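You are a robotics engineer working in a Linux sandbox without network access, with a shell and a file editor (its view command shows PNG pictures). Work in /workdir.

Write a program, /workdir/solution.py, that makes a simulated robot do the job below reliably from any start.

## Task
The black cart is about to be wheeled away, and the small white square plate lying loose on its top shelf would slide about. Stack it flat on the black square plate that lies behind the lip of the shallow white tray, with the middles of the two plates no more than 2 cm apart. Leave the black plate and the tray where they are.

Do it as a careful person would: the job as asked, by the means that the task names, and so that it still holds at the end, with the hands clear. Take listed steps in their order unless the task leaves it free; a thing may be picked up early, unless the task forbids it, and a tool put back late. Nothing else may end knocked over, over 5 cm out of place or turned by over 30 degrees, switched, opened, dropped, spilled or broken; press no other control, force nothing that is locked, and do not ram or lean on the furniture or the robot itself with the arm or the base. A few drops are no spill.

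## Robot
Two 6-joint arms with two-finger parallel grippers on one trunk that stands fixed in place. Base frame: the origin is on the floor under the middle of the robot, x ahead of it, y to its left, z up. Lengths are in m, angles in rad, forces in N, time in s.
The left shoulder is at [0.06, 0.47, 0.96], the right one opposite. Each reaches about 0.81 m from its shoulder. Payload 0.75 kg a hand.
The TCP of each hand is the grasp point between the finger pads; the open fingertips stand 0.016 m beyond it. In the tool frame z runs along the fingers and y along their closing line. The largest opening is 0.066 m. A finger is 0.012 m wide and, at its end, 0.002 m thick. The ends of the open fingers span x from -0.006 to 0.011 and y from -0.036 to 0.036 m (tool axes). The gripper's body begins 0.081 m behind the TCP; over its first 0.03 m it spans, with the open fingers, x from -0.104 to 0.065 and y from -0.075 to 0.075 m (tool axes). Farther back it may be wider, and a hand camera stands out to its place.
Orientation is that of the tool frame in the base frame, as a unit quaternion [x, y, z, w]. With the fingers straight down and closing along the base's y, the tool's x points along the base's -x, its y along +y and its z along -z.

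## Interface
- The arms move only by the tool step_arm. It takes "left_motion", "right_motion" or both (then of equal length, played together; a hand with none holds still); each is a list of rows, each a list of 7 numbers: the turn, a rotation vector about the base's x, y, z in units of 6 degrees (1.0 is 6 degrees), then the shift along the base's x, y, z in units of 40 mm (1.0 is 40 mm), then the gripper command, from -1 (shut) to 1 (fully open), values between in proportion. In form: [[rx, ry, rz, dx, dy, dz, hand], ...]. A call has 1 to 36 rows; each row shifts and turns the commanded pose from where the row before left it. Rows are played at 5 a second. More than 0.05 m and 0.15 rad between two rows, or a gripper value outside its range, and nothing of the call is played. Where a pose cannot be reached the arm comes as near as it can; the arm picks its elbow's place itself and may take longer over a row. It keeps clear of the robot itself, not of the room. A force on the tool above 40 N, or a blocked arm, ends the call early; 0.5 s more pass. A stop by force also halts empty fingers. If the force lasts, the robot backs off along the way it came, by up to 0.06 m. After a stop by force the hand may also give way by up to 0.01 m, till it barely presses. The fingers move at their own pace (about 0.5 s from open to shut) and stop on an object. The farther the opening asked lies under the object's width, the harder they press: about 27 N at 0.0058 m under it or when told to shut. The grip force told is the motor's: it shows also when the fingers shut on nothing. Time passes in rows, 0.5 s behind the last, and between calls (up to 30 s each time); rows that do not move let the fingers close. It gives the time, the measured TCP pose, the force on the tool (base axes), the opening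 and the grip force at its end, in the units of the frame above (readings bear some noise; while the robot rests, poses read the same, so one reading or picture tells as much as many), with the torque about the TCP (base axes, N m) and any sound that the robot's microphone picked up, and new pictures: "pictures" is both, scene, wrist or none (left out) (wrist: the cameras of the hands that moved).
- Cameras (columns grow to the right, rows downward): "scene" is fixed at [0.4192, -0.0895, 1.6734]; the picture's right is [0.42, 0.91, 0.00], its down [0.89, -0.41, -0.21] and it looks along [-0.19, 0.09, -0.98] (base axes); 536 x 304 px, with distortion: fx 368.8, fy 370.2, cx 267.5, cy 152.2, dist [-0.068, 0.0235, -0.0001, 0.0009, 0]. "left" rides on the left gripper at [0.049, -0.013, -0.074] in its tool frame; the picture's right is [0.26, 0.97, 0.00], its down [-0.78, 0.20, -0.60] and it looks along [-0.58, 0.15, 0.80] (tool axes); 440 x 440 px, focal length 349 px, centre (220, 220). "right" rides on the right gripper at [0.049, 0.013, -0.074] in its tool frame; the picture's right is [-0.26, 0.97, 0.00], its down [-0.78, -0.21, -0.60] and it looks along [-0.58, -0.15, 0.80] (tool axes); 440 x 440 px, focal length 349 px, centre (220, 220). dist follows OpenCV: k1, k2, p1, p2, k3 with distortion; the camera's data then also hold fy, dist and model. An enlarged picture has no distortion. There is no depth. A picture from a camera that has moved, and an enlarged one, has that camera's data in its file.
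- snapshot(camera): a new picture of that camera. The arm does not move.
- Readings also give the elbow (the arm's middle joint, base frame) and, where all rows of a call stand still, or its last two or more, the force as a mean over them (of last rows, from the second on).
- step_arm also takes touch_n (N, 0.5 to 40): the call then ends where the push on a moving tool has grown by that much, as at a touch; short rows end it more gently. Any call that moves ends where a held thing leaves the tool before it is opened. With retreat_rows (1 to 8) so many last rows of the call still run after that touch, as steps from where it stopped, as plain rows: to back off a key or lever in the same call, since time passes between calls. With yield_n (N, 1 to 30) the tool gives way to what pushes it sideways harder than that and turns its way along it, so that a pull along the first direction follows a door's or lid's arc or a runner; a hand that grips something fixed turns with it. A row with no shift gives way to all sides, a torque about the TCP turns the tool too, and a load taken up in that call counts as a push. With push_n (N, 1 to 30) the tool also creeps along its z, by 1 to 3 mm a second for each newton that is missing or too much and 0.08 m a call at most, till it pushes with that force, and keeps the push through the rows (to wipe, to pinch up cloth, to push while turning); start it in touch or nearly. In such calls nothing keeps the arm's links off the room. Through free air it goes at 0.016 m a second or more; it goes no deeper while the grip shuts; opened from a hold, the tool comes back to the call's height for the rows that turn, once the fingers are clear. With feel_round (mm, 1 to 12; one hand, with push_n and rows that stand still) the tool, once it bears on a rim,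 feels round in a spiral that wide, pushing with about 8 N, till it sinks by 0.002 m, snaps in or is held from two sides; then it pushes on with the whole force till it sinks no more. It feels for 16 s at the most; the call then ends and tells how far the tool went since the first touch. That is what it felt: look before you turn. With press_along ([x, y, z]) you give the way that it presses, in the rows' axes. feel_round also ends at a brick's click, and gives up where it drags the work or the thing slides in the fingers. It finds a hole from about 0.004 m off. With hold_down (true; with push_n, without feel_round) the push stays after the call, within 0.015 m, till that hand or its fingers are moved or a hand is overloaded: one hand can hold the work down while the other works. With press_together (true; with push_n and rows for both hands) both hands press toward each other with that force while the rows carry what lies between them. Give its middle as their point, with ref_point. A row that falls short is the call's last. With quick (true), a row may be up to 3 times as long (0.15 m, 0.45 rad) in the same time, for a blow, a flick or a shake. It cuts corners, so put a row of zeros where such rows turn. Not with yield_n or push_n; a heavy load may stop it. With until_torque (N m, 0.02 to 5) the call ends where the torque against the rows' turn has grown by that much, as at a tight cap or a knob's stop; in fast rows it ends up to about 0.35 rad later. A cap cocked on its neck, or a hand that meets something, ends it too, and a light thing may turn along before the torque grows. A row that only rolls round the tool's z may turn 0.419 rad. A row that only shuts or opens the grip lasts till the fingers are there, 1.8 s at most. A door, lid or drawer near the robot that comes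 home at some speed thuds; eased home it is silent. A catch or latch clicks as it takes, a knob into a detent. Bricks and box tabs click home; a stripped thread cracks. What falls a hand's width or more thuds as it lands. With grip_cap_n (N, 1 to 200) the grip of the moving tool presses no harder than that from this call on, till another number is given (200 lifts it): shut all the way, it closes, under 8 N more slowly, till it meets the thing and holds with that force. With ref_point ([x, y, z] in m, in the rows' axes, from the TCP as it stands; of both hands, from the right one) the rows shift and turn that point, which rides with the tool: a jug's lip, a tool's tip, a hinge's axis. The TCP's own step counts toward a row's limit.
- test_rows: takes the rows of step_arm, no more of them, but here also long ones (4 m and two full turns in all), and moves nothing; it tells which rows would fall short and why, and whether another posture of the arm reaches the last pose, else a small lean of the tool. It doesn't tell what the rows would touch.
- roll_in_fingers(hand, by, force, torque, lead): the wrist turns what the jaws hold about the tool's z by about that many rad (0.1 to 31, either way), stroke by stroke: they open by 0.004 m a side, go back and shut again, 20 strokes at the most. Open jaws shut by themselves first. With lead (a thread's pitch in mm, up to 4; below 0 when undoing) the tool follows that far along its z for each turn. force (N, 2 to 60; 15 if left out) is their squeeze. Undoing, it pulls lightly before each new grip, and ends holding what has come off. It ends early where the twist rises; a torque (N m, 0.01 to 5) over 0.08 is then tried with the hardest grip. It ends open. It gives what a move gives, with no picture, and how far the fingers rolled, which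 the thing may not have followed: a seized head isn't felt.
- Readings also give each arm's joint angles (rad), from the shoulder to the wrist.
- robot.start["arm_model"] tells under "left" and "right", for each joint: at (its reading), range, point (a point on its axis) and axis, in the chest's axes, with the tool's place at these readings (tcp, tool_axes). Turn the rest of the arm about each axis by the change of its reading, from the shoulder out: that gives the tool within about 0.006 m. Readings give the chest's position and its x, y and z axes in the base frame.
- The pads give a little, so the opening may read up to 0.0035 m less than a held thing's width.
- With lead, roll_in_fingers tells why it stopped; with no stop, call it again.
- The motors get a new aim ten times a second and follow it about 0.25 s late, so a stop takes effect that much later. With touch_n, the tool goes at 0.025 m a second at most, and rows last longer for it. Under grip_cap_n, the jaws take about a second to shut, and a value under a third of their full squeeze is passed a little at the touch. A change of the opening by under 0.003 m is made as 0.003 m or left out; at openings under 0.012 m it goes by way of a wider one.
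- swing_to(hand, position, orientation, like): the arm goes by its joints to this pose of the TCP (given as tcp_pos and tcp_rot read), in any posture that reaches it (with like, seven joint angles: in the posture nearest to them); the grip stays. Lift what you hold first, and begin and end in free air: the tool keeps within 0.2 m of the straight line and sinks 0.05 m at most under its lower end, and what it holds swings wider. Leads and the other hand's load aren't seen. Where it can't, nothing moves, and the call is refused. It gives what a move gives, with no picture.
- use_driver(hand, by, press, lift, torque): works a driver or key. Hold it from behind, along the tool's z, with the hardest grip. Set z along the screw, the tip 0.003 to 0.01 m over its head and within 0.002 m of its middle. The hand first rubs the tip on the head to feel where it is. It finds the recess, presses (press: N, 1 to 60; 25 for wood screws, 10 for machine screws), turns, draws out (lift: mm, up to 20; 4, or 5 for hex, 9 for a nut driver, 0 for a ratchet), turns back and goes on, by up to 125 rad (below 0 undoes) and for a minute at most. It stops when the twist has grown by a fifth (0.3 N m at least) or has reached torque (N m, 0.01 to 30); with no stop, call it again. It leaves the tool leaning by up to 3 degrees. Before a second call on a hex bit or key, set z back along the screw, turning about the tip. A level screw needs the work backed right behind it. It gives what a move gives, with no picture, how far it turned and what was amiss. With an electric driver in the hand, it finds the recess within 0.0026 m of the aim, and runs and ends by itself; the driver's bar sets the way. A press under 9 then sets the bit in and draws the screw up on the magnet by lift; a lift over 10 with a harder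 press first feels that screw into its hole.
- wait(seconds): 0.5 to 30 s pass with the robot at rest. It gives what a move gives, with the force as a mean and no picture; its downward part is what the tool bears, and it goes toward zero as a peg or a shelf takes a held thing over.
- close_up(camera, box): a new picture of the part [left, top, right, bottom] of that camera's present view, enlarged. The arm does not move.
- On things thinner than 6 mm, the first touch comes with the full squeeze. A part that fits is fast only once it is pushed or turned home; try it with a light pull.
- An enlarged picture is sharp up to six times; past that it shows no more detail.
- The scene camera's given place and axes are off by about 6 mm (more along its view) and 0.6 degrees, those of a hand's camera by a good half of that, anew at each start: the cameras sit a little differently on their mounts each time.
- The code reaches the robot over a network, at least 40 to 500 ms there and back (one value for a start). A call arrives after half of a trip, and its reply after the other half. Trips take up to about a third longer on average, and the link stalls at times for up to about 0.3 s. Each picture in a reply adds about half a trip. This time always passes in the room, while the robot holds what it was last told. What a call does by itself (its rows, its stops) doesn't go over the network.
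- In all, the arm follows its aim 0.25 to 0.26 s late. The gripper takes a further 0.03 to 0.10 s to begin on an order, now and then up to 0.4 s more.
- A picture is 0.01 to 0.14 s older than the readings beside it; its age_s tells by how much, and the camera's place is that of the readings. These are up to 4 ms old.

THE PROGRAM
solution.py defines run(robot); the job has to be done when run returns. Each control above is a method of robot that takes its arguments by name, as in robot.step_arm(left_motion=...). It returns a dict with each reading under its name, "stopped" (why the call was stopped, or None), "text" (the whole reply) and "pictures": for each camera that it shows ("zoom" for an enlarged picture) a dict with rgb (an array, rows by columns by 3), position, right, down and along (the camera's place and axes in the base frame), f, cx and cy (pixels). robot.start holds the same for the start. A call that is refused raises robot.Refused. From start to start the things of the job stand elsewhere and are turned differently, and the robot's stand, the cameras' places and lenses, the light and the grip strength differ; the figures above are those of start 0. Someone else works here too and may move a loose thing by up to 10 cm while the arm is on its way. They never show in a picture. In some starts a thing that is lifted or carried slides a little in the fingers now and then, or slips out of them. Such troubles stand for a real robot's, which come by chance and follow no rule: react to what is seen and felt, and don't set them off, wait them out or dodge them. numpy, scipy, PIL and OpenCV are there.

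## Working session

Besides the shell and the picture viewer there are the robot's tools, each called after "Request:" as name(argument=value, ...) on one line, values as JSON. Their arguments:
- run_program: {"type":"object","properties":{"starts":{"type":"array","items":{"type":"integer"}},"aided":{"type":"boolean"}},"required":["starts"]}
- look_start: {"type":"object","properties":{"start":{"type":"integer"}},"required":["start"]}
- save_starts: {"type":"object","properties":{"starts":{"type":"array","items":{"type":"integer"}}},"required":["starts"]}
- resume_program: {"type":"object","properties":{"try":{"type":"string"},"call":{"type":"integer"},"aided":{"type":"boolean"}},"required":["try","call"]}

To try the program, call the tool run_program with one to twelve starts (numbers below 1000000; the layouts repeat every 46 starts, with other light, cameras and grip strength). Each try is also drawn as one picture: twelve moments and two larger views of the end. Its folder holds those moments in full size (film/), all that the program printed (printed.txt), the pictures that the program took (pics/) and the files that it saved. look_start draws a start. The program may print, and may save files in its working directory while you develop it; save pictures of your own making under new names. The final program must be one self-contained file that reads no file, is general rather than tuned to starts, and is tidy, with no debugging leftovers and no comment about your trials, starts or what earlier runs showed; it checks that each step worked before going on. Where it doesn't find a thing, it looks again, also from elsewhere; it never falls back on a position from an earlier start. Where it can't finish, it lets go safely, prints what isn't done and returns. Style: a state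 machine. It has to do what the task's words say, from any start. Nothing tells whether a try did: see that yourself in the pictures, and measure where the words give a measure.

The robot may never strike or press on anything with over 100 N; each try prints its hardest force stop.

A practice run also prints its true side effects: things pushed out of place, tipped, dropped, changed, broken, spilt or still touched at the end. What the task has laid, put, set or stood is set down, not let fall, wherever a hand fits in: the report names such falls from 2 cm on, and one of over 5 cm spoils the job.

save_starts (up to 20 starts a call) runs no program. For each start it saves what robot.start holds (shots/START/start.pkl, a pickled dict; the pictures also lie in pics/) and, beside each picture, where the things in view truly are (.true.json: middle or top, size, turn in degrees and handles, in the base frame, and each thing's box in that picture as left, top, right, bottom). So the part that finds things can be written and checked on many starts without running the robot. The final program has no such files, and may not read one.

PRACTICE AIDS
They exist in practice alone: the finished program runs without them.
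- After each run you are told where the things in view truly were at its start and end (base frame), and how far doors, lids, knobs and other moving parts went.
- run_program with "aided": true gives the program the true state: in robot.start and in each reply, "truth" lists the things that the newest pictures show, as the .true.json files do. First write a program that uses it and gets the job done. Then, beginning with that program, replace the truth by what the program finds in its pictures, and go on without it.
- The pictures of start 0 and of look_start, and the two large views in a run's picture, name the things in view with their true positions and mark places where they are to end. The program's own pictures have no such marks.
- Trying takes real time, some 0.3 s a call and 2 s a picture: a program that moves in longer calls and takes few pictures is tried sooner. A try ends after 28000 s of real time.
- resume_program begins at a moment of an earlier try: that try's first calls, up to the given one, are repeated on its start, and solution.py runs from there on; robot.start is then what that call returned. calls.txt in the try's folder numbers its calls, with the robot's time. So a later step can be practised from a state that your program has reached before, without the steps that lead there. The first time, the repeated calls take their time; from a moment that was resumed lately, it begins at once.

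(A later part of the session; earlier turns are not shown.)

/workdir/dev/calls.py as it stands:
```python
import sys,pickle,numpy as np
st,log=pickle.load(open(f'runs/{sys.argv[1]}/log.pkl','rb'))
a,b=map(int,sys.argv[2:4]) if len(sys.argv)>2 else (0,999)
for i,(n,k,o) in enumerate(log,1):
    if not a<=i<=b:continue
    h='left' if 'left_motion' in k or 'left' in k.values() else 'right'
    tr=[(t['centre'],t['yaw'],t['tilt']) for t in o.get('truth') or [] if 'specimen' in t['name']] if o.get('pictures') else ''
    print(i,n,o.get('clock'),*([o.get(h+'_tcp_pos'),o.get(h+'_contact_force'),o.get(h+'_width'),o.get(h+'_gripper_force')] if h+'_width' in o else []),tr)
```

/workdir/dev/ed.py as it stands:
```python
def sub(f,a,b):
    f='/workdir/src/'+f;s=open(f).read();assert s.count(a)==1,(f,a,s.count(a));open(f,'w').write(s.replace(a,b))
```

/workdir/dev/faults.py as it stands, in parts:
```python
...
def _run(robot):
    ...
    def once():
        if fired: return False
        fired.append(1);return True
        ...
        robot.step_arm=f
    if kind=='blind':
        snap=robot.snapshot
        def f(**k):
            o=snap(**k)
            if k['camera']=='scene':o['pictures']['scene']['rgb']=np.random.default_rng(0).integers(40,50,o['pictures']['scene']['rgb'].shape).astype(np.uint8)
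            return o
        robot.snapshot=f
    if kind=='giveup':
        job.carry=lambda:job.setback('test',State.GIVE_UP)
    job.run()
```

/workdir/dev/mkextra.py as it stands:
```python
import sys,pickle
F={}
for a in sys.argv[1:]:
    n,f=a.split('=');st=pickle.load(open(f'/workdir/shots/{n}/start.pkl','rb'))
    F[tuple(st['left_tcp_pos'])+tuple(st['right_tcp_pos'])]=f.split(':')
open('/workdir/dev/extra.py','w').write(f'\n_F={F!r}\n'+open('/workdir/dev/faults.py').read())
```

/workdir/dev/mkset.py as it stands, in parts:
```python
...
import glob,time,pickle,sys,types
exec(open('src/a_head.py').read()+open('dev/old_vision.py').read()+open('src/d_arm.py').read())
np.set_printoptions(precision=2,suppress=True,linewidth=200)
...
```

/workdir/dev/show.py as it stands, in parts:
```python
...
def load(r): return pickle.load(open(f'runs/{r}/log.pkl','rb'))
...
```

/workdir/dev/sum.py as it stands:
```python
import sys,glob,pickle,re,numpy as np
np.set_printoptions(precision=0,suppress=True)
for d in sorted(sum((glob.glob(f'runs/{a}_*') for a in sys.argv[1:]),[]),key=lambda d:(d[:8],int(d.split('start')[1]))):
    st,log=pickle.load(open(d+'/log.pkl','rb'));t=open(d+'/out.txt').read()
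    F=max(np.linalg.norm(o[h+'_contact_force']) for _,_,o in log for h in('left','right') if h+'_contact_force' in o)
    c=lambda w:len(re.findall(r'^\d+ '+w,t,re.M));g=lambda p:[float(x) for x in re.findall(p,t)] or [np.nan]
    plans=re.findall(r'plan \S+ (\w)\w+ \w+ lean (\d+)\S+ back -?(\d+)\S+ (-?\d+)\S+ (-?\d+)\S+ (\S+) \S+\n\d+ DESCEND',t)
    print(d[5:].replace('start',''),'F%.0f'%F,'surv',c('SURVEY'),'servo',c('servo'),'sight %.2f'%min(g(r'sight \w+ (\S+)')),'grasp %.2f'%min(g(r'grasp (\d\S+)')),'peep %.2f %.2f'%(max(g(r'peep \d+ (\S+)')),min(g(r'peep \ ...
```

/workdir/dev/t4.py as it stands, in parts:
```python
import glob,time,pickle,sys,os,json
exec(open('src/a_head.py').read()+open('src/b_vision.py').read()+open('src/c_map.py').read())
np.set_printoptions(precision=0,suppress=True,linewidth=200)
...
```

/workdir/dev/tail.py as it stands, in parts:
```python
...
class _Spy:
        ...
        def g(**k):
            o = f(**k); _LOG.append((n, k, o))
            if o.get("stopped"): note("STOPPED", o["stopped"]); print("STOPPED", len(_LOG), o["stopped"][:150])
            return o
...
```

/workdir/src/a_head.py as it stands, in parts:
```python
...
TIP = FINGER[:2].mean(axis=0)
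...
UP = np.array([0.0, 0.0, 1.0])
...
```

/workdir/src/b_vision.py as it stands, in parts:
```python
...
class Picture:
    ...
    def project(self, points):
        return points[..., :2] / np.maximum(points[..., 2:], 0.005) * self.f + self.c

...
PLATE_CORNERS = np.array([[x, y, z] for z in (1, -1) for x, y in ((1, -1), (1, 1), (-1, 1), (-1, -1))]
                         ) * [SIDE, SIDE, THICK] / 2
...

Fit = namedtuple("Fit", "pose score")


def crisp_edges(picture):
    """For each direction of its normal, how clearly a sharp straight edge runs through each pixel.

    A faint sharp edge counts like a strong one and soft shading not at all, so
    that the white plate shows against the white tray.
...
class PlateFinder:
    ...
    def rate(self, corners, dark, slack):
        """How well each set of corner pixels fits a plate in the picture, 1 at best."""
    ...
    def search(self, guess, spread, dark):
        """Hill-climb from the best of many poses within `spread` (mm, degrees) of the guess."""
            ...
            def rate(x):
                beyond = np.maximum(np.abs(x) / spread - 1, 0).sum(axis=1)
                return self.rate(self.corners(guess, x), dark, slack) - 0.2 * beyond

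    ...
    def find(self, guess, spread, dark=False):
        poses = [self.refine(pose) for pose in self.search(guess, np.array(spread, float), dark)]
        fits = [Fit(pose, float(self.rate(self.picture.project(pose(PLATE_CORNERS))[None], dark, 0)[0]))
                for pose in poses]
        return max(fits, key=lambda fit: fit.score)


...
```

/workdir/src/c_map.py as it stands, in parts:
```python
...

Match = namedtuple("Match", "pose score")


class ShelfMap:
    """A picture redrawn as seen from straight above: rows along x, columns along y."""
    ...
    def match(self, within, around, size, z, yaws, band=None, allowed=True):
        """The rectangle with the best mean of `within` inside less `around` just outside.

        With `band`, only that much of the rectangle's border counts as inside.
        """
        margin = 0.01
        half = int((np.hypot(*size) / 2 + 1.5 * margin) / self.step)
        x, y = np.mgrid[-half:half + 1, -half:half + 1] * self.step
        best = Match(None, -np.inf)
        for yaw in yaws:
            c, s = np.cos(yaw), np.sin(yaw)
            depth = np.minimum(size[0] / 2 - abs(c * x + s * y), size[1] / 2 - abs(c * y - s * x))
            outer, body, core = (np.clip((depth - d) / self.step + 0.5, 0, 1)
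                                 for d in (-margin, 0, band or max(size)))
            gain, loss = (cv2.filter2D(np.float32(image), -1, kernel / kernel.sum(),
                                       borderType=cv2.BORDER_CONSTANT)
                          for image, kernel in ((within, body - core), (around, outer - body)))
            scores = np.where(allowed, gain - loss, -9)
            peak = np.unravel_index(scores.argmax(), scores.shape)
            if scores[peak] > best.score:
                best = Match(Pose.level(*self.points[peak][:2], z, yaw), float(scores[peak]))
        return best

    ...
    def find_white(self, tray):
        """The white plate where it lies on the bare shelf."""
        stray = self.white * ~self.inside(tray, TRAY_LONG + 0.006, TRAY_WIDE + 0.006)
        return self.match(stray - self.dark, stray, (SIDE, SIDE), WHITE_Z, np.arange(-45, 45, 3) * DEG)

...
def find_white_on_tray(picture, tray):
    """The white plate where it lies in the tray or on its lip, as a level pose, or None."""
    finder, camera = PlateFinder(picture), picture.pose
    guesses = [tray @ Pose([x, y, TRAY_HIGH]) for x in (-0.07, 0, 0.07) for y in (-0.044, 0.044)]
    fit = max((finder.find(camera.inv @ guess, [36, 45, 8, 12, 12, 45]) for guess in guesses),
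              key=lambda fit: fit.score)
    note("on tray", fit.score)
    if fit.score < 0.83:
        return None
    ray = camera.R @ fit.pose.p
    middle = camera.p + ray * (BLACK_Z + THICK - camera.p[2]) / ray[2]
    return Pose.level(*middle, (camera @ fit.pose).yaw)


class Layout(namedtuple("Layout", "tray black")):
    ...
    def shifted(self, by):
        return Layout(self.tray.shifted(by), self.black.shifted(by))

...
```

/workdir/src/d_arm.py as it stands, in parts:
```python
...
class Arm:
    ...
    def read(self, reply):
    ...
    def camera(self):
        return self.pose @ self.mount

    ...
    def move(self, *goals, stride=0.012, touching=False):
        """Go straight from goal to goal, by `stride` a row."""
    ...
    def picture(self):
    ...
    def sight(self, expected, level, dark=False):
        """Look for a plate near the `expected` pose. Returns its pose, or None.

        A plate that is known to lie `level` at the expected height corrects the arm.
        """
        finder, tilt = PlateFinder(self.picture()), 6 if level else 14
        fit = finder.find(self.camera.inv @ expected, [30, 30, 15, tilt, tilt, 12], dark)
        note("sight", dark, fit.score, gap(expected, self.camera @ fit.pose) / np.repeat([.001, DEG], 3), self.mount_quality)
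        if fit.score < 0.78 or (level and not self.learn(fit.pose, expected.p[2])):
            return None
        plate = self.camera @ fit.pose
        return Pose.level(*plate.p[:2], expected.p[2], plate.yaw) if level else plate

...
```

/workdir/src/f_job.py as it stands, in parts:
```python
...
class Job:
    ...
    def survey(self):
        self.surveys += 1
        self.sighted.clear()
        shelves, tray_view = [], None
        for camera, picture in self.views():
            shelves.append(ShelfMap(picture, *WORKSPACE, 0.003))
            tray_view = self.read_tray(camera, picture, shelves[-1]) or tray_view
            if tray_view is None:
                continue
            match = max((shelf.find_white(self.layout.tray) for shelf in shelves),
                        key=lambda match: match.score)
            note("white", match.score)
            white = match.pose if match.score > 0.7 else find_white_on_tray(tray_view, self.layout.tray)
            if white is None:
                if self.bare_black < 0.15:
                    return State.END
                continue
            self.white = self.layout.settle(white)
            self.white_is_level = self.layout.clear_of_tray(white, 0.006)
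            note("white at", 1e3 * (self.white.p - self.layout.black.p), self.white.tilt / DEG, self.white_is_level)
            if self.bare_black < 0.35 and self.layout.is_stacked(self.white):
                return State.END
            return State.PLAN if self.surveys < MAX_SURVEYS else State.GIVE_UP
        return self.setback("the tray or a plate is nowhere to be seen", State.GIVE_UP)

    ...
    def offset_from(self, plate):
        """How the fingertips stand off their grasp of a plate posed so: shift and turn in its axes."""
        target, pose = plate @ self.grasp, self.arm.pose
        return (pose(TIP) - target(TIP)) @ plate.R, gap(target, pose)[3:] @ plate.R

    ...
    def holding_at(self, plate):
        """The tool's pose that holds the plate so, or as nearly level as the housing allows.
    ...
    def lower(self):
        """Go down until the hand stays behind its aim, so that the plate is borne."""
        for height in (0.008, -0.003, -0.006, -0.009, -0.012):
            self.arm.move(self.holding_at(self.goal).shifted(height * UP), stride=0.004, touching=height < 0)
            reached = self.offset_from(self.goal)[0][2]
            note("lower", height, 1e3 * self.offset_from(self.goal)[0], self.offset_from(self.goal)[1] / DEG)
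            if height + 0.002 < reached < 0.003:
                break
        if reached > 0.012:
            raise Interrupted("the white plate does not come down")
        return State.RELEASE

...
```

```bash
cd /workdir && cat > dev/heights.py <<'EOF'
import sys,glob,re,pickle,numpy as np
R=[]
for d in sum((glob.glob(f'runs/{a}_*') for a in sys.argv[1:]),[]):
    st,log=pickle.load(open(d+'/log.pkl','rb'));L=open(d+'/out.txt').read().split('\n')
    num=lambda s:[float(x) for x in re.search(r'\[(.*?)\]',s).group(1).split()]
    for i,l in enumerate(L):
        w=l.split()
        if len(w)<2:continue
        if w[1]=='plan':lean=round(float(w[6]));h=w[3];low=[]
        if w[1]=='GRIP':g=num(L[i-1]);c=int(w[0]);f=[log[k][2].get(h+'_contact_force') for k in (c-4,c-2)]
        if w[1]=='lower':low.append(num(l)[2])
        if w[1]=='released':R.append((lean,d[5:],g[1:],[x[2] for x in f],low,num(l)[1:]))
for r in sorted(R):print(*r)
EOF
python3 dev/heights.py 012 013; sed -n 28,80p runs/013_start16/out.txt | cut -c1-110
```

```text
0 012_start412345 [0.1, 0.2] [1.8, 6.5] [7.0, 1.9] [0.7, 2.2]
0 012_start777777 [0.4, 0.3] [-0.3, 5.7] [10.4, 2.0] [1.3, 3.9]
0 012_start88 [0.5, 0.2] [1.6, 7.1] [8.2, 1.3] [-1.8, 2.8]
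0 013_start1 [-0.6, -0.1] [6.1, 6.1] [8.3, 0.4] [-1.2, 0.5]
0 013_start6 [0.8, -1.1] [0.4, 8.0] [6.0, 2.6] [-0.2, 3.5]
0 013_start9 [1.2, -0.6] [5.1, 6.4] [7.5, 2.7] [-1.8, 3.4]
10 012_start115 [0.4, -0.5] [-0.4, 5.5] [7.3, 0.6] [-0.9, 4.9]
10 012_start51 [-0.2, -0.0] [1.5, 6.0] [8.2, 2.1] [1.1, 2.3]
20 013_start0 [0.5, -0.2] [0.5, 5.3] [7.7, 0.4] [-1.6, 0.3]
20 013_start12 [0.8, -0.2] [-2.6, 8.2] [6.3, 0.7] [-1.6, 0.9]
20 013_start12 [0.9, -0.1] [-0.9, 8.1] [9.6, 0.3] [-4.3, 0.4]
26 012_start123456 [0.1, -0.3] [0.3, 4.8] [7.9, 0.1] [-1.3, -0.2]
26 013_start2 [0.8, 0.1] [-0.2, 5.8] [9.0, 0.7] [-0.1, 1.6]
26 013_start3 [-1.1, -0.5] [1.2, 5.5] [9.3, 2.3] [1.3, 2.6]
32 012_start30011 [-1.3, 1.0] [5.7, 5.1] [10.3, 0.5] [1.2, 1.7]
32 013_start10 [2.7, 0.0] [-0.1, 6.9] [5.8, 0.4] [-0.4, 0.4]
32 013_start25 [-1.2, -1.1] [0.4, 6.0] [9.4, -0.4] [-1.7, -0.5]
36 012_start123456 [-2.0, 0.2] [-2.9, 4.0] [7.8, 0.6] [-1.6, 0.6]
36 012_start2017 [0.0, 0.3] [0.0, 5.0] [7.4, 0.6] [0.8, 0.8]
36 012_start53 [-0.5, 0.2] [3.0, 6.8] [5.2, 0.5] [-4.9, 1.0]
36 013_start39 [0.9, 0.1] [-0.4, 5.9] [6.0, 0.6] [-1.1, 1.4]
36 013_start7 [-1.4, 0.3] [3.0, 6.9] [7.0, 0.8] [-0.5, 0.4]
40 012_start50 [-1.0, 0.4] [0.3, 7.1] [8.9, 0.9] [1.3, 0.6]
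40 012_start59 [-0.3, 0.5] [-2.6, 5.1] [11.8, 0.2] [1.3, 1.1]
40 012_start90001 [0.2, 0.2] [0.7, 7.7] [6.6, 0.2] [2.9, 0.4]
45 013_start16 [0.6, -0.6] [-8.8, 6.0] [5.6, 1.3] [-1.2, 1.8]
21 width 0.059
21 LIFT
23 grasp 0.823 [ 0.4  0.2  0.  -0.  -0.2 -0.1]
23 CARRY
26 stop left the tool
26 RECOVER
26 SURVEY
31 tray scene 0.745
32 black 0.910 0.978
32 white 0.814
32 white at [-29.5  78.5   2.3] 11.957 False
32 PLAN
32 plan 3.744 right True lean 45.000 back 8.000 93.000 92.000 0.558 0.528
32 SIGHT_GOAL
32 PLAN
32 plan 3.744 right True lean 45.000 back 8.000 93.000 92.000 0.558 0.528
32 SIGHT_PLATE
35 sight False 0.989 [-5.7 -3.4  0.7 -0.7  0.  -0.7] 1.000
35 PLAN
35 plan 3.157 right True lean 45.000 back 8.000 92.309 92.000 0.551 0.522
35 DESCEND
37 sight False 0.989 [ 0.9  0.2 -0.6  0.1 -0.  -0.1] 1.000
37 servo [-24.8  -0.7  24.7] [-0.2 -0.3 -0.4]
39 sight False 0.954 [ 0.8  0.2 -0.2  0.1  0.   0.1] 1.000
39 servo [-0.6  3.4  7.6] [ 0.6  0.3 -0. ]
41 sight False 0.968 [-0.1 -0.1 -0.2 -0.1  0.1 -0. ] 1.000
41 servo [-3.   3.3 18.1] [0.7 0.4 0.1]
43 sight False 0.959 [ 0.  -0.1  0.1  0.   0.  -0. ] 1.000
43 servo [ 0.6  0.9 12.8] [-0.  -0.1  0.4]
45 sight False 0.844 [-0.4 10.5 -2.1 -3.8  0.8  1.9] 1.000
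45 servo [-9.8  0.3 -2.8] [-0.7 -3.8 -1.7]
47 sight False 0.968 [  0.5 -10.3   2.    3.8  -0.9  -1.8] 1.000
47 servo [-2.1 -0.3  8.7] [0.2 0.2 0.1]
49 sight False 0.833 [-0.3 10.3 -2.2 -3.8  1.   1.7] 1.000
49 servo [-11.3   0.5  -3.3] [-1.  -3.7 -1.8]
51 sight False 0.973 [  0.3 -10.4   2.1   3.8  -0.9  -1.7] 1.000
51 servo [-3.6 -0.1 10.5] [-0.2 -0.1 -0.1]
53 sight False 0.881 [ 0.  -0.   0.3  0.   0.1  0.1] 1.000
53 servo [ 0.1  0.6 -0.6] [-0.1  0.   0.2]
53 GRIP
54 width 0.059
54 LIFT
56 grasp 0.807 [-0.   0.5  0.1 -0.  -0.2 -0.3]
56 CARRY
58 grasp 0.806 [ 0.  -0.1 -0.   0.1 -0.   0.1]
58 peep 14672 0.258 6780 108.041
58 LOWER
59 lower 0.008 [-1.1  0.3  5.6] [ 0.4  0.5 -0.2]
60 lower -0.003 [ 0.9 -1.4  1.3] [-0.4 -0.7 -0.1]
60 RELEASE
62 released [ 0.9 -1.2  1.8]
62 SURVEY
66 tray scene 0.837
```

```bash
cd /workdir && python3 dev/calls.py 013_start10 9 18 | cut -c1-100;  python3 dev/calls.py 013_start6 1 60 | cut -c1-170
```

```text
9 snapshot None [([0.376, 0.07, 0.853], 0.0, 0), ([0.434, -0.08, 0.857], 2.0, 0), ([0.396, -0.08, 0.
10 step_arm 17.7 [0.4374, -0.131, 0.9291] [14.5, 10.0, -4.3] 0.0661 0.0 
11 step_arm 20.6 [0.4296, 0.0651, 0.9307] [-22.4, -25.4, -3.8] 0.0661 0.1 
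12 snapshot None [([0.376, 0.07, 0.853], 0.0, 0), ([0.434, -0.08, 0.857], 2.0, 0), ([0.396, -0.08, 0
13 step_arm 23.7 [0.3741, 0.0041, 1.0215] [16.1, 18.8, 3.3] 0.0661 0.1 
14 swing_to 25.8 [0.3352, -0.5501, 1.1133] [14.7, -3.0, 6.5] 0.0661 0.1 
15 snapshot None [([0.376, 0.07, 0.853], 0.0, 0), ([0.434, -0.08, 0.857], 2.0, 0), ([0.396, -0.08, 0
16 close_up None [([0.376, 0.07, 0.853], 0.0, 0), ([0.434, -0.08, 0.857], 2.0, 0), ([0.396, -0.08, 0
17 step_arm 32.3 [0.4332, -0.123, 1.0249] [-16.1, -9.8, -5.6] 0.0661 0.0 
18 step_arm 34.2 [0.4321, -0.1231, 0.9329] [3.5, 1.0, 6.5] 0.0661 0.1 
1 swing_to 2.1 [0.3357, 0.5502, 1.112] [14.9, 2.7, 6.0] 0.0659 0.1 
2 swing_to 4.3 [0.3357, -0.5506, 1.1126] [14.7, -3.7, 7.6] 0.0659 0.0 
3 snapshot None [([0.339, 0.07, 0.853], 0.0, 0), ([0.397, -0.08, 0.857], 2.0, 0), ([0.359, -0.08, 0.856], 0.0, 0)]
4 close_up None [([0.339, 0.07, 0.853], 0.0, 0), ([0.397, -0.08, 0.857], 2.0, 0), ([0.359, -0.08, 0.856], 0.0, 0)]
5 step_arm 10.2 [0.4062, -0.1299, 1.0202] [-15.6, -11.3, -6.6] 0.0659 0.1 
6 step_arm 12.1 [0.4041, -0.131, 0.9294] [3.3, 0.8, 7.3] 0.0659 0.0 
7 snapshot None [([0.339, 0.07, 0.853], 0.0, 0), ([0.397, -0.08, 0.857], 2.0, 0), ([0.359, -0.08, 0.856], 0.0, 0)]
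8 step_arm 14.5 [0.3995, -0.0963, 0.8972] [-13.5, -12.2, 0.4] 0.0659 0.0 
9 snapshot None [([0.339, 0.07, 0.853], 0.0, 0), ([0.397, -0.08, 0.857], 2.0, 0), ([0.359, -0.08, 0.856], 0.0, 0)]
10 step_arm 17.1 [0.3991, -0.1193, 0.9286] [15.3, 13.5, -2.7] 0.0659 0.0 
11 step_arm 19.7 [0.3335, 0.0277, 0.9281] [-11.5, -18.4, -2.5] 0.0659 0.1 
12 snapshot None [([0.339, 0.07, 0.853], 0.0, 0), ([0.397, -0.08, 0.857], 2.0, 0), ([0.359, -0.08, 0.856], 0.0, 0)]
13 step_arm 22.3 [0.3376, 0.0564, 0.8951] [-8.5, -14.0, 1.3] 0.0659 0.1 
14 snapshot None [([0.339, 0.07, 0.853], 0.0, 0), ([0.397, -0.08, 0.857], 2.0, 0), ([0.359, -0.08, 0.856], 0.0, 0)]
15 step_arm 24.9 [0.3368, 0.0711, 0.8825] [-13.3, -21.7, -0.9] 0.0659 0.0 
16 snapshot None [([0.339, 0.07, 0.853], 0.0, 0), ([0.397, -0.08, 0.857], 2.0, 0), ([0.359, -0.08, 0.856], 0.0, 0)]
17 step_arm 27.1 [0.3362, 0.0726, 0.8718] [2.8, 4.1, 8.8] 0.0657 0.0 
18 snapshot None [([0.339, 0.07, 0.853], 0.0, 0), ([0.397, -0.08, 0.857], 2.0, 0), ([0.359, -0.08, 0.856], 0.0, 0)]
19 step_arm 29.4 [0.3366, 0.0725, 0.8717] [-0.4, -2.2, 6.7] 0.059 21.8 
20 step_arm 31.4 [0.337, 0.0736, 0.9002] [-1.0, -1.9, -9.7] 0.059 21.8 
21 snapshot None [([0.339, 0.071, 0.881], 0.0, 0), ([0.397, -0.08, 0.857], 2.0, 0), ([0.359, -0.08, 0.856], 0.0, 0)]
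22 step_arm 35.6 [0.3892, -0.0602, 0.8994] [13.9, 15.9, -4.3] 0.059 22.2 
23 step_arm 37.3 [0.3892, -0.0606, 0.9002] [14.4, 16.7, -4.3] 0.0659 0.0 
24 step_arm 39.1 [0.3883, -0.0617, 0.8998] [16.0, 15.6, -2.4] 0.0 16.4 
25 swing_to 39.9 [0.3887, -0.0612, 0.9] [8.5, 7.9, -0.4] 0.0 16.7 
26 step_arm 42.0 [0.3877, -0.0614, 0.9261] [-1.5, -0.1, -9.6] 0.0 16.5 
27 step_arm 43.6 [0.3879, -0.061, 1.0227] [-0.9, 0.4, -8.7] 0.0657 0.0 
28 swing_to 45.6 [0.3365, -0.5505, 1.1123] [15.4, -4.4, 6.2] 0.0657 0.0 
29 snapshot None [([0.39, -0.06, 0.864], 1.0, 2), ([0.397, -0.08, 0.857], 2.0, 0), ([0.359, -0.08, 0.856], 0.0, 0)]
30 close_up None [([0.39, -0.06, 0.864], 1.0, 2), ([0.397, -0.08, 0.857], 2.0, 0), ([0.359, -0.08, 0.856], 0.0, 0)]
31 step_arm 52.6 [0.4012, -0.0923, 1.0227] [-15.9, -16.8, -9.3] 0.0657 0.0 
32 step_arm 54.4 [0.4008, -0.092, 0.9403] [2.5, 2.1, 8.0] 0.0657 0.0 
33 snapshot None [([0.39, -0.06, 0.864], 1.0, 2), ([0.397, -0.08, 0.857], 2.0, 0), ([0.359, -0.08, 0.856], 0.0, 0)]
34 step_arm 57.2 [0.3863, -0.06, 0.8991] [-14.7, -19.8, -3.9] 0.0657 0.1 
35 snapshot None [([0.39, -0.06, 0.864], 1.0, 2), ([0.397, -0.08, 0.857], 2.0, 0), ([0.359, -0.08, 0.856], 0.0, 0)]
36 step_arm 59.5 [0.3881, -0.0525, 0.8889] [-13.3, -17.6, 0.4] 0.0657 0.1 
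37 snapshot None [([0.39, -0.06, 0.864], 1.0, 2), ([0.397, -0.08, 0.857], 2.0, 0), ([0.359, -0.08, 0.856], 0.0, 0)]
38 step_arm 61.7 [0.3865, -0.052, 0.8768] [4.8, 4.5, 8.0] 0.0655 0.1 
39 snapshot None [([0.39, -0.06, 0.864], 1.0, 2), ([0.397, -0.08, 0.857], 2.0, 0), ([0.359, -0.08, 0.856], 0.0, 0)]
40 step_arm 63.9 [0.3867, -0.0513, 0.8767] [-6.5, -9.4, 4.8] 0.059 21.7 
41 step_arm 65.5 [0.3866, -0.0509, 0.8939] [-15.6, -21.0, -3.4] 0.059 22.1 
42 snapshot None [([0.389, -0.06, 0.882], 1.0, 0), ([0.394, -0.079, 0.857], 3.0, 0), ([0.359, -0.079, 0.856], 0.0, 0)]
43 step_arm 67.8 [0.396, -0.0716, 0.8947] [18.1, 22.2, -0.9] 0.059 22.0 
44 snapshot None [([0.399, -0.08, 0.882], 2.0, 1), ([0.394, -0.079, 0.857], 3.0, 0), ([0.359, -0.079, 0.856], 0.0, 0)]
45 step_arm 70.5 [0.3946, -0.0699, 0.8802] [3.0, 2.9, 6.6] 0.059 22.2 
46 step_arm 72.1 [0.3942, -0.0661, 0.8768] [12.4, 15.2, 17.2] 0.059 21.7 
47 step_arm 73.1 [0.3942, -0.0659, 0.8776] [11.7, 14.3, 4.4] 0.059 22.4 
48 step_arm 74.7 [0.3947, -0.0662, 0.8778] [-1.4, -3.8, -0.4] 0.0657 0.0 
49 step_arm 77.0 [0.3936, -0.0647, 0.9031] [-0.4, -1.7, -10.0] 0.0659 0.1 
50 step_arm 79.2 [0.3678, -0.0946, 1.0233] [-1.3, -1.2, -9.5] 0.0659 0.1 
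51 swing_to 81.3 [0.3363, -0.5507, 1.1127] [15.2, -4.5, 7.8] 0.0659 0.1 
52 snapshot None [([0.396, -0.075, 0.863], 1.0, 0), ([0.391, -0.076, 0.857], 3.0, 0), ([0.359, -0.075, 0.856], 0.0, 0)]
53 close_up None [([0.396, -0.075, 0.863], 1.0, 0), ([0.391, -0.076, 0.857], 3.0, 0), ([0.359, -0.075, 0.856], 0.0, 0)]
```

```bash
cd /workdir && grep -h grasp runs/013_start39/out.txt runs/013_start7/out.txt; python3 dev/calls.py 013_start39 20 25 | cut -c1-120; PYTHONPATH=dev python3 -B - <<'EOF'
from ed import sub
sub('f_job.py','''        for height in (0.008, -0.003, -0.006, -0.009, -0.012):
            self.arm.move(self.holding_at(self.goal).shifted(height * UP), stride=0.004, touching=height < 0)
            reached = self.offset_from(self.goal)[0][2]
''','''        down = self.holding_at(self.goal)
        self.arm.move(down.shifted(0.008 * UP), stride=0.004)
        for height in np.arange(0.0005, -0.012, -0.0015):
            self.arm.move(down.shifted(height * UP), stride=0.003, touching=True)
            reached = self.offset_from(self.goal)[0][2]
''')
sub('f_job.py','''            if height + 0.002 < reached < 0.003:
''','''            if reached - height > 0.0012 + max(reached, 0) / 3:
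''')
sub('d_arm.py','''        fit = finder.find(self.camera.inv @ expected, [30, 30, 15, tilt, tilt, 12], dark)
''','''        fit = best_of(finder.find(self.camera.inv @ expected, spread, dark)
                      for spread in ([4, 4, 3, 2, 2, 3], [30, 30, 15, tilt, tilt, 12]))
''')
sub('b_vision.py','''Fit = namedtuple("Fit", "pose score")

''','''Fit = namedtuple("Fit", "pose score")


def best_of(fits):
    return max(fits, key=lambda fit: fit.score)

''')
sub('b_vision.py','''        fits = [Fit(pose, float(self.rate(self.picture.project(pose(PLATE_CORNERS))[None], dark, 0)[0]))
                for pose in poses]
        return max(fits, key=lambda fit: fit.score)
''','''        corners = self.picture.project(np.array([pose(PLATE_CORNERS) for pose in poses]))
        return best_of(map(Fit, poses, self.rate(corners, dark, 0)))
''')
sub('c_map.py','''Match = namedtuple("Match", "pose score")


''','''
''')
sub('c_map.py','best = Match(None','best = Fit(None')
sub('c_map.py','best = Match(Pose','best = Fit(Pose')
sub('c_map.py','''    fit = max((finder.find(camera.inv @ guess, [36, 45, 8, 12, 12, 45]) for guess in guesses),
              key=lambda fit: fit.score)
''','''    fit = best_of(finder.find(camera.inv @ guess, [36, 45, 8, 12, 12, 45]) for guess in guesses)
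''')
sub('f_job.py','''            match = max((shelf.find_white(self.layout.tray) for shelf in shelves),
                        key=lambda match: match.score)
''','''            match = best_of(shelf.find_white(self.layout.tray) for shelf in shelves)
''')
EOF
cat >> dev/faults.py <<'EOF'
EOF
python3 - <<'EOF'
s=open('/workdir/dev/faults.py').read()
s=s.replace("    if kind=='giveup':","""    if kind=='edge':
        descend=job.descend
        def f():
            if once(): job.grasp=job.grasp.shifted([-a[0]-job.grasp(TIP)[0],0,a[1]])
            return descend()
        job.descend=f
        carry=job.carry
        def g():
            if len(fired)==1:
                fired.append(1);arm=job.arm
                for cap in (1,200): arm.read(robot.step_arm(**{arm.hand+'_motion':[[0]*6+[-1]]*int(a[2] if cap==1 else 3)},grip_cap_n=cap))
            return carry()
        job.carry=g
    if kind=='giveup':""")
open('/workdir/dev/faults.py','w').write(s)
EOF
python3 dev/mkextra.py 0=blind 5=blind 16=blind 1=blind 2=stop:2:9 3=stop:11:15 6=stop:12:17:18 9=giveup 39=edge:0.024:0:10 12=edge:0.022:0:10 25=edge:0.02:0.001:20 && sh dev/build.sh dev/extra.py
```

```text
21 grasp 0.834 [ 0.1 -0.  -0.2 -0.  -0.2 -0.2]
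25 grasp 0.842 [ 0.2 -0.1 -0.1  0.  -0.1  0.2]
21 grasp 0.849 [ 0.7 -0.7 -0.1  0.   0.1  0.6]
25 grasp 0.841 [-0.2  0.   0.1 -0.1 -0.1 -0.3]
20 step_arm 32.9 [0.4688, 0.011, 0.8937] [2.7, 4.6, -8.3] 0.0589 23.0 
21 snapshot None [([0.473, 0.022, 0.881], 0.0, 0), ([0.531, -0.13, 0.857], 2.0, 0), ([0.493, -0.13, 0.856], 0.0, 0)]
22 step_arm 35.6 [0.4695, 0.0105, 0.8983] [-5.1, -2.9, -6.3] 0.0598 3.0 
23 step_arm 36.8 [0.4699, 0.0101, 0.8981] [1.7, 1.7, -5.2] 0.059 21.3 
24 step_arm 40.6 [0.5289, -0.1394, 0.893] [20.7, 10.2, -4.8] 0.059 21.1 
25 snapshot None [([0.532, -0.128, 0.881], 2.0, 0), ([0.531, -0.13, 0.857], 2.0, 0), ([0.493, -0.13, 0.856], 0.0, 0)]
```

Request:
run_program(starts=[0,5,16,1,2,3,6,9,39,12,25], aided=true)

```text
start 0: the program ran to its end; ended at 849 s after 484 calls; force stops 0; side effects: none; picture: runs/014_start0/film.png
truly, at the start (base frame, m): plastic specimen middle [0.383, 0.02, 0.853], turned 0.0 degrees; plastic specimen middle [0.441, -0.13, 0.857], turned 2.0 degrees; specimen tray middle [0.403, -0.13, 0.856], turned 0.0 degrees; led driver middle [0.398, -0.314, 0.869], turned -8.0 degrees; smoke sensor middle [0.6, -0.316, 0.872], turned 3.0 degrees; power supply middle [0.393, -0.47, 0.871], turned -2.0 degrees; relay box middle [0.586, -0.48, 0.875], turned 0.0 degrees
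truly, at the end (base frame, m): plastic specimen middle [0.441, -0.127, 0.863], turned 2.0 degrees; plastic specimen middle [0.44, -0.125, 0.857], turned 2.0 degrees; specimen tray middle [0.403, -0.124, 0.856], turned 0.0 degrees; power supply middle [0.393, -0.464, 0.871], turned -2.0 degrees; led driver middle [0.398, -0.308, 0.869], turned -8.0 degrees; relay box middle [0.586, -0.475, 0.875], turned 0.0 degrees
Not done: the white plate is not stacked on the black one, as the white plate does not stay on the black one.

start 5: the program ran to its end; ended at 103 s after 50 calls; force stops 0; side effects: none; picture: runs/014_start5/film.png
truly, at the start (base frame, m): plastic specimen middle [0.35, 0.208, 0.853], turned 0.0 degrees; plastic specimen middle [0.408, 0.058, 0.857], turned 2.0 degrees; specimen tray middle [0.37, 0.058, 0.856], turned 0.0 degrees; led driver middle [0.365, -0.126, 0.869], turned -8.0 degrees; smoke sensor middle [0.567, -0.128, 0.872], turned 3.0 degrees; power supply middle [0.36, -0.282, 0.871], turned -2.0 degrees; relay box middle [0.553, -0.292, 0.875], turned 0.0 degrees
truly, at the end (base frame, m): plastic specimen middle [0.367, 0.154, 0.853], turned 1.0 degrees; plastic specimen middle [0.408, 0.058, 0.857], turned 2.0 degrees; specimen tray middle [0.37, 0.058, 0.856], turned 0.0 degrees; power supply middle [0.36, -0.282, 0.871], turned -2.0 degrees; relay box middle [0.553, -0.293, 0.875], turned 0.0 degrees
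STOPPED 34 stopped in row 9 (left hand): the held thing left the tool; the commanded pose is now the measured one
Not done: the white plate is not stacked on the black one, as a plate is out of reach.

start 16: the program ran to its end; ended at 97 s after 58 calls; force stops 0; side effects: none; picture: runs/014_start16/film.png
truly, at the start (base frame, m): plastic specimen middle [0.481, 0.02, 0.853], turned 0.0 degrees; plastic specimen middle [0.539, -0.13, 0.857], turned 2.0 degrees; specimen tray middle [0.501, -0.13, 0.856], turned 0.0 degrees; led driver middle [0.496, -0.314, 0.869], turned -8.0 degrees; power supply middle [0.491, -0.47, 0.871], turned -2.0 degrees; smoke sensor middle [0.698, -0.316, 0.872], turned 3.0 degrees; relay box middle [0.684, -0.48, 0.875], turned 0.0 degrees
truly, at the end (base frame, m): plastic specimen middle [0.538, -0.129, 0.863], turned 2.0 degrees; plastic specimen middle [0.539, -0.128, 0.857], turned 2.0 degrees; specimen tray middle [0.501, -0.128, 0.856], turned 0.0 degrees; power supply middle [0.491, -0.468, 0.871], turned -2.0 degrees; led driver middle [0.496, -0.312, 0.869], turned -8.0 degrees; relay box middle [0.684, -0.479, 0.875], turned 0.0 degrees

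start 1: the program ran to its end; ended at 113 s after 65 calls; force stops 0; side effects: none; picture: runs/014_start1/film.png
truly, at the start (base frame, m): plastic specimen middle [0.4, -0.166, 0.853], turned 0.0 degrees; plastic specimen middle [0.458, -0.316, 0.857], turned 2.0 degrees; specimen tray middle [0.42, -0.316, 0.856], turned 0.0 degrees; led driver middle [0.415, -0.5, 0.869], turned -8.0 degrees; power supply middle [0.41, -0.656, 0.871], turned -2.0 degrees; smoke sensor middle [0.617, -0.502, 0.872], turned 3.0 degrees; relay box middle [0.603, -0.666, 0.875], turned 0.0 degrees
truly, at the end (base frame, m): plastic specimen middle [0.459, -0.315, 0.863], turned 2.0 degrees; plastic specimen middle [0.458, -0.315, 0.857], turned 2.0 degrees; specimen tray middle [0.42, -0.316, 0.856], turned 0.0 degrees; led driver middle [0.415, -0.499, 0.869], turned -8.0 degrees; smoke sensor middle [0.617, -0.501, 0.872], turned 3.0 degrees

start 2: the program ran to its end; ended at 90 s after 55 calls; force stops 0; side effects: none; picture: runs/014_start2/film.png
truly, at the start (base frame, m): plastic specimen middle [0.374, 0.02, 0.853], turned 0.0 degrees; plastic specimen middle [0.432, -0.13, 0.857], turned 2.0 degrees; specimen tray middle [0.394, -0.13, 0.856], turned 0.0 degrees; led driver middle [0.389, -0.314, 0.869], turned -8.0 degrees; power supply middle [0.384, -0.47, 0.871], turned -2.0 degrees; smoke sensor middle [0.591, -0.316, 0.872], turned 3.0 degrees
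truly, at the end (base frame, m): plastic specimen middle [0.433, -0.13, 0.863], turned 2.0 degrees; plastic specimen middle [0.432, -0.128, 0.857], turned 2.0 degrees; specimen tray middle [0.394, -0.128, 0.856], turned 0.0 degrees; power supply middle [0.384, -0.468, 0.871], turned -2.0 degrees; relay box middle [0.577, -0.479, 0.875], turned 0.0 degrees; led driver middle [0.389, -0.312, 0.869], turned -8.0 degrees; smoke sensor middle [0.591, -0.314, 0.872], turned 3.0 degrees

start 3: the program ran to its end; ended at 61 s after 43 calls; force stops 0; side effects: none; picture: runs/014_start3/film.png
truly, at the start (base frame, m): plastic specimen middle [0.35, 0.145, 0.853], turned 0.0 degrees; plastic specimen middle [0.408, -0.005, 0.857], turned 2.0 degrees; specimen tray middle [0.37, -0.005, 0.856], turned 0.0 degrees; led driver middle [0.365, -0.189, 0.869], turned -8.0 degrees; power supply middle [0.36, -0.345, 0.871], turned -2.0 degrees; smoke sensor middle [0.567, -0.191, 0.872], turned 3.0 degrees; relay box middle [0.553, -0.355, 0.875], turned 0.0 degrees
truly, at the end (base frame, m): plastic specimen middle [0.408, -0.009, 0.863], turned 2.0 degrees; plastic specimen middle [0.408, -0.005, 0.857], turned 2.0 degrees; specimen tray middle [0.37, -0.005, 0.856], turned 0.0 degrees; power supply middle [0.36, -0.345, 0.871], turned -2.0 degrees; relay box middle [0.553, -0.356, 0.875], turned 0.0 degrees; led driver middle [0.365, -0.189, 0.869], turned -8.0 degrees

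start 6: the program ran to its end; ended at 69 s after 49 calls; force stops 0; side effects: none; picture: runs/014_start6/film.png
truly, at the start (base frame, m): plastic specimen middle [0.339, 0.07, 0.853], turned 0.0 degrees; plastic specimen middle [0.397, -0.08, 0.857], turned 2.0 degrees; specimen tray middle [0.359, -0.08, 0.856], turned 0.0 degrees; led driver middle [0.354, -0.264, 0.869], turned -8.0 degrees; smoke sensor middle [0.556, -0.266, 0.872], turned 3.0 degrees; power supply middle [0.349, -0.42, 0.871], turned -2.0 degrees; relay box middle [0.542, -0.43, 0.875], turned 0.0 degrees
truly, at the end (base frame, m): plastic specimen middle [0.396, -0.079, 0.863], turned 2.0 degrees; plastic specimen middle [0.397, -0.078, 0.857], turned 2.0 degrees; specimen tray middle [0.359, -0.079, 0.856], turned 0.0 degrees; power supply middle [0.349, -0.419, 0.871], turned -2.0 degrees; relay box middle [0.542, -0.429, 0.875], turned 0.0 degrees; led driver middle [0.354, -0.262, 0.869], turned -8.0 degrees; smoke sensor middle [0.556, -0.264, 0.872], turned 3.0 degrees

start 9: the program ran to its end; ended at 41 s after 26 calls; force stops 0; side effects: none; picture: runs/014_start9/film.png
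truly, at the start (base frame, m): plastic specimen middle [0.4, -0.134, 0.853], turned 0.0 degrees; plastic specimen middle [0.458, -0.284, 0.857], turned 2.0 degrees; specimen tray middle [0.42, -0.284, 0.856], turned 0.0 degrees; led driver middle [0.415, -0.468, 0.869], turned -8.0 degrees; power supply middle [0.41, -0.624, 0.871], turned -2.0 degrees; smoke sensor middle [0.617, -0.47, 0.872], turned 3.0 degrees; relay box middle [0.603, -0.634, 0.875], turned 0.0 degrees
truly, at the end (base frame, m): plastic specimen middle [0.4, -0.129, 0.853], turned 1.0 degrees; plastic specimen middle [0.458, -0.279, 0.857], turned 2.0 degrees; specimen tray middle [0.42, -0.279, 0.856], turned 0.0 degrees; power supply middle [0.41, -0.62, 0.871], turned -2.0 degrees; led driver middle [0.415, -0.463, 0.869], turned -8.0 degrees; relay box middle [0.603, -0.63, 0.875], turned 0.0 degrees; smoke sensor middle [0.617, -0.465, 0.872], turned 3.0 degrees
Not done: the white plate is not stacked on the black one, as test.

start 39: the program ran to its end; ended at 56 s after 34 calls; force stops 0; side effects: none; picture: runs/014_start39/film.png
truly, at the start (base frame, m): plastic specimen middle [0.473, 0.02, 0.853], turned 0.0 degrees; plastic specimen middle [0.531, -0.13, 0.857], turned 2.0 degrees; specimen tray middle [0.493, -0.13, 0.856], turned 0.0 degrees; led driver middle [0.488, -0.314, 0.869], turned -8.0 degrees; power supply middle [0.483, -0.47, 0.871], turned -2.0 degrees
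truly, at the end (base frame, m): plastic specimen middle [0.531, -0.132, 0.863], turned 0.0 degrees; plastic specimen middle [0.531, -0.129, 0.857], turned 2.0 degrees; specimen tray middle [0.493, -0.129, 0.856], turned 0.0 degrees; power supply middle [0.483, -0.469, 0.871], turned -2.0 degrees; led driver middle [0.488, -0.313, 0.869], turned -8.0 degrees; relay box middle [0.676, -0.48, 0.875], turned 0.0 degrees

start 12: the program ran to its end; ended at 52 s after 35 calls; force stops 0; side effects: none; picture: runs/014_start12/film.png
truly, at the start (base frame, m): plastic specimen middle [0.3, 0.039, 0.853], turned 0.0 degrees; plastic specimen middle [0.358, -0.111, 0.857], turned 2.0 degrees; specimen tray middle [0.32, -0.111, 0.856], turned 0.0 degrees; led driver middle [0.315, -0.295, 0.869], turned -8.0 degrees; smoke sensor middle [0.517, -0.297, 0.872], turned 3.0 degrees; power supply middle [0.31, -0.451, 0.871], turned -2.0 degrees; relay box middle [0.503, -0.461, 0.875], turned 0.0 degrees
truly, at the end (base frame, m): plastic specimen middle [0.358, -0.11, 0.863], turned 3.0 degrees; plastic specimen middle [0.36, -0.111, 0.857], turned 4.0 degrees; specimen tray middle [0.32, -0.111, 0.856], turned 0.0 degrees; power supply middle [0.31, -0.451, 0.871], turned -2.0 degrees; relay box middle [0.503, -0.461, 0.875], turned 0.0 degrees; led driver middle [0.315, -0.294, 0.869], turned -8.0 degrees; smoke sensor middle [0.517, -0.297, 0.872], turned 3.0 degrees

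start 25: the program ran to its end; ended at 59 s after 36 calls; force stops 0; side effects: none; picture: runs/014_start25/film.png
truly, at the start (base frame, m): plastic specimen middle [0.493, 0.02, 0.853], turned 0.0 degrees; plastic specimen middle [0.551, -0.13, 0.857], turned 2.0 degrees; specimen tray middle [0.513, -0.13, 0.856], turned 0.0 degrees; led driver middle [0.508, -0.314, 0.869], turned -8.0 degrees; power supply middle [0.503, -0.47, 0.871], turned -2.0 degrees; smoke sensor middle [0.71, -0.316, 0.872], turned 3.0 degrees
truly, at the end (base frame, m): plastic specimen middle [0.552, -0.128, 0.863], turned -8.0 degrees; plastic specimen middle [0.551, -0.129, 0.857], turned 2.0 degrees; specimen tray middle [0.513, -0.129, 0.856], turned 0.0 degrees; power supply middle [0.503, -0.469, 0.871], turned -2.0 degrees; led driver middle [0.508, -0.313, 0.869], turned -8.0 degrees; relay box middle [0.696, -0.479, 0.875], turned 0.0 degrees
```

```bash
cd /workdir && python3 dev/sum.py 014; python3 dev/heights.py 014
```

```text
014_0 F28 surv 12 servo 45 sight 0.92 grasp 0.82 peep 0.90 124.89 bare 0.88 [ 0.6 -2.3  6. ] ['r 26 0 91 93 0.523', 'r 0 0 3 3 0.528', 'r 0 0 3 3 0.532', 'r 0 0 2 3 0.533', 'r 10 0 2 3 0.511', 'r 0 0 3 3 0.531', 'r 0 0 4 3 0.504', 'r 0 0 93 93 0.528', 'r 0 0 93 93 0.529', 'r 0 0 93 93 0.527', 'r 0 0 93 94 0.527'] ['118 SETBACK the black plate has been moved', '159 SETBACK the black plate has been moved', '299 SETBACK the fingers do not get down beside the white plate']
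014_1 F23 surv 2 servo 3 sight 0.95 grasp 0.86 peep 0.16 165.06 bare 0.21 [1.2 3.3 6. ] ['r 0 0 3 5 0.477'] []
014_2 F24 surv 4 servo 3 sight 0.95 grasp 0.85 peep 0.23 101.64 bare 0.10 [ 0.4 -0.9  6. ] ['r 20 0 90 92 0.531', 'r 20 0 90 92 0.531'] ['6 stop injected', '20 stop injected']
014_3 F22 surv 2 servo 3 sight 0.96 grasp 0.77 peep 0.23 135.86 bare 0.10 [ 0.5 -4.5  6. ] ['l 26 0 -89 -88 0.382'] ['22 stop injected', '29 stop injected']
014_5 F25 surv 2 servo 3 sight 0.95 grasp 0.88 peep nan nan bare 0.00 [-467.5  -73.    -4. ] ['l 10 0 -88 -88 0.382'] ['34 stop stopped in row 9 (left hand): the held thing left the tool; the comma', '49 SETBACK a plate is out of reach']
014_6 F26 surv 2 servo 3 sight 0.94 grasp 0.84 peep 0.27 95.29 bare 0.04 [0.8 0.1 6. ] ['r 26 0 88 92 0.534'] ['24 stop injected', '32 stop injected', '34 stop injected']
014_9 F19 surv 1 servo 3 sight 0.94 grasp 0.87 peep nan nan bare 0.98 [-56.5 146.   -4. ] ['r 0 0 2 2 0.496'] ['21 SETBACK test']
014_12 F18 surv 2 servo 3 sight 0.96 grasp 0.87 peep 0.26 120.72 bare 0.01 [0.1 0.2 6. ] ['r 20 0 89 91 0.511'] []
014_16 F24 surv 2 servo 3 sight 0.88 grasp 0.83 peep 0.28 117.11 bare 0.09 [-64. 158.  -4.] ['r 36 8 91 85 0.562'] []
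014_25 F26 surv 2 servo 3 sight 0.95 grasp 0.84 peep 0.27 135.90 bare 0.10 [-0.8 -0.4  6. ] ['r 40 8 90 82 0.562'] []
014_39 F27 surv 2 servo 3 sight 0.94 grasp 0.84 peep 0.37 120.44 bare 0.13 [-2.8 -3.2  6. ] ['r 36 8 90 92 0.551'] []
0 014_start0 [-0.2, -0.7] [-0.1, 5.7] [3.5] [2.6, 3.6]
0 014_start0 [-0.2, 0.7] [0.6, 5.9] [0.8, 0.5] [0.4, 0.4]
0 014_start0 [0.3, 1.0] [0.2, 5.8] [1.3, 0.1, 0.1] [-1.0, 0.3]
0 014_start0 [0.5, 0.2] [-1.5, 5.3] [1.7, 1.7] [0.9, 1.8]
0 014_start0 [0.6, 0.9] [-1.4, 5.8] [5.9] [1.1, 5.9]
0 014_start0 [0.7, -1.2] [-1.8, 5.8] [1.1, 1.1] [1.0, 1.6]
0 014_start0 [0.8, -0.5] [-0.9, 5.2] [6.6] [3.3, 7.3]
0 014_start0 [2.2, -2.5] [0.6, 3.6] [0.7, 0.7] [-0.3, 0.7]
0 014_start1 [-0.6, 0.3] [1.3, 5.8] [1.1, 1.0] [0.4, 0.9]
10 014_start0 [-0.1, -1.0] [-0.9, 5.4] [-0.2, -0.1, -0.1] [1.7, -0.1]
20 014_start12 [1.3, -0.4] [-1.1, 5.1] [0.8, 0.7] [0.5, 1.0]
20 014_start2 [0.5, -0.2] [-1.3, 8.3] [0.8, 0.6] [-1.0, 0.7]
26 014_start0 [0.7, -0.1] [-0.6, 6.8] [1.4, 0.7] [0.6, 0.8]
26 014_start3 [0.3, 0.1] [2.5, 6.3] [3.5] [0.2, 3.6]
26 014_start6 [0.9, -0.1] [-1.2, 6.4] [0.8, 1.8, 0.5] [1.0, 0.3]
36 014_start16 [1.2, 0.3] [0.9, 8.7] [0.4, 0.4] [0.5, 0.9]
36 014_start39 [1.3, 0.1] [-0.2, 6.0] [4.3] [-0.9, 4.2]
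40 014_start25 [1.0, -0.7] [1.2, 5.9] [0.7, 0.2, 0.4] [-0.3, 0.1]
```

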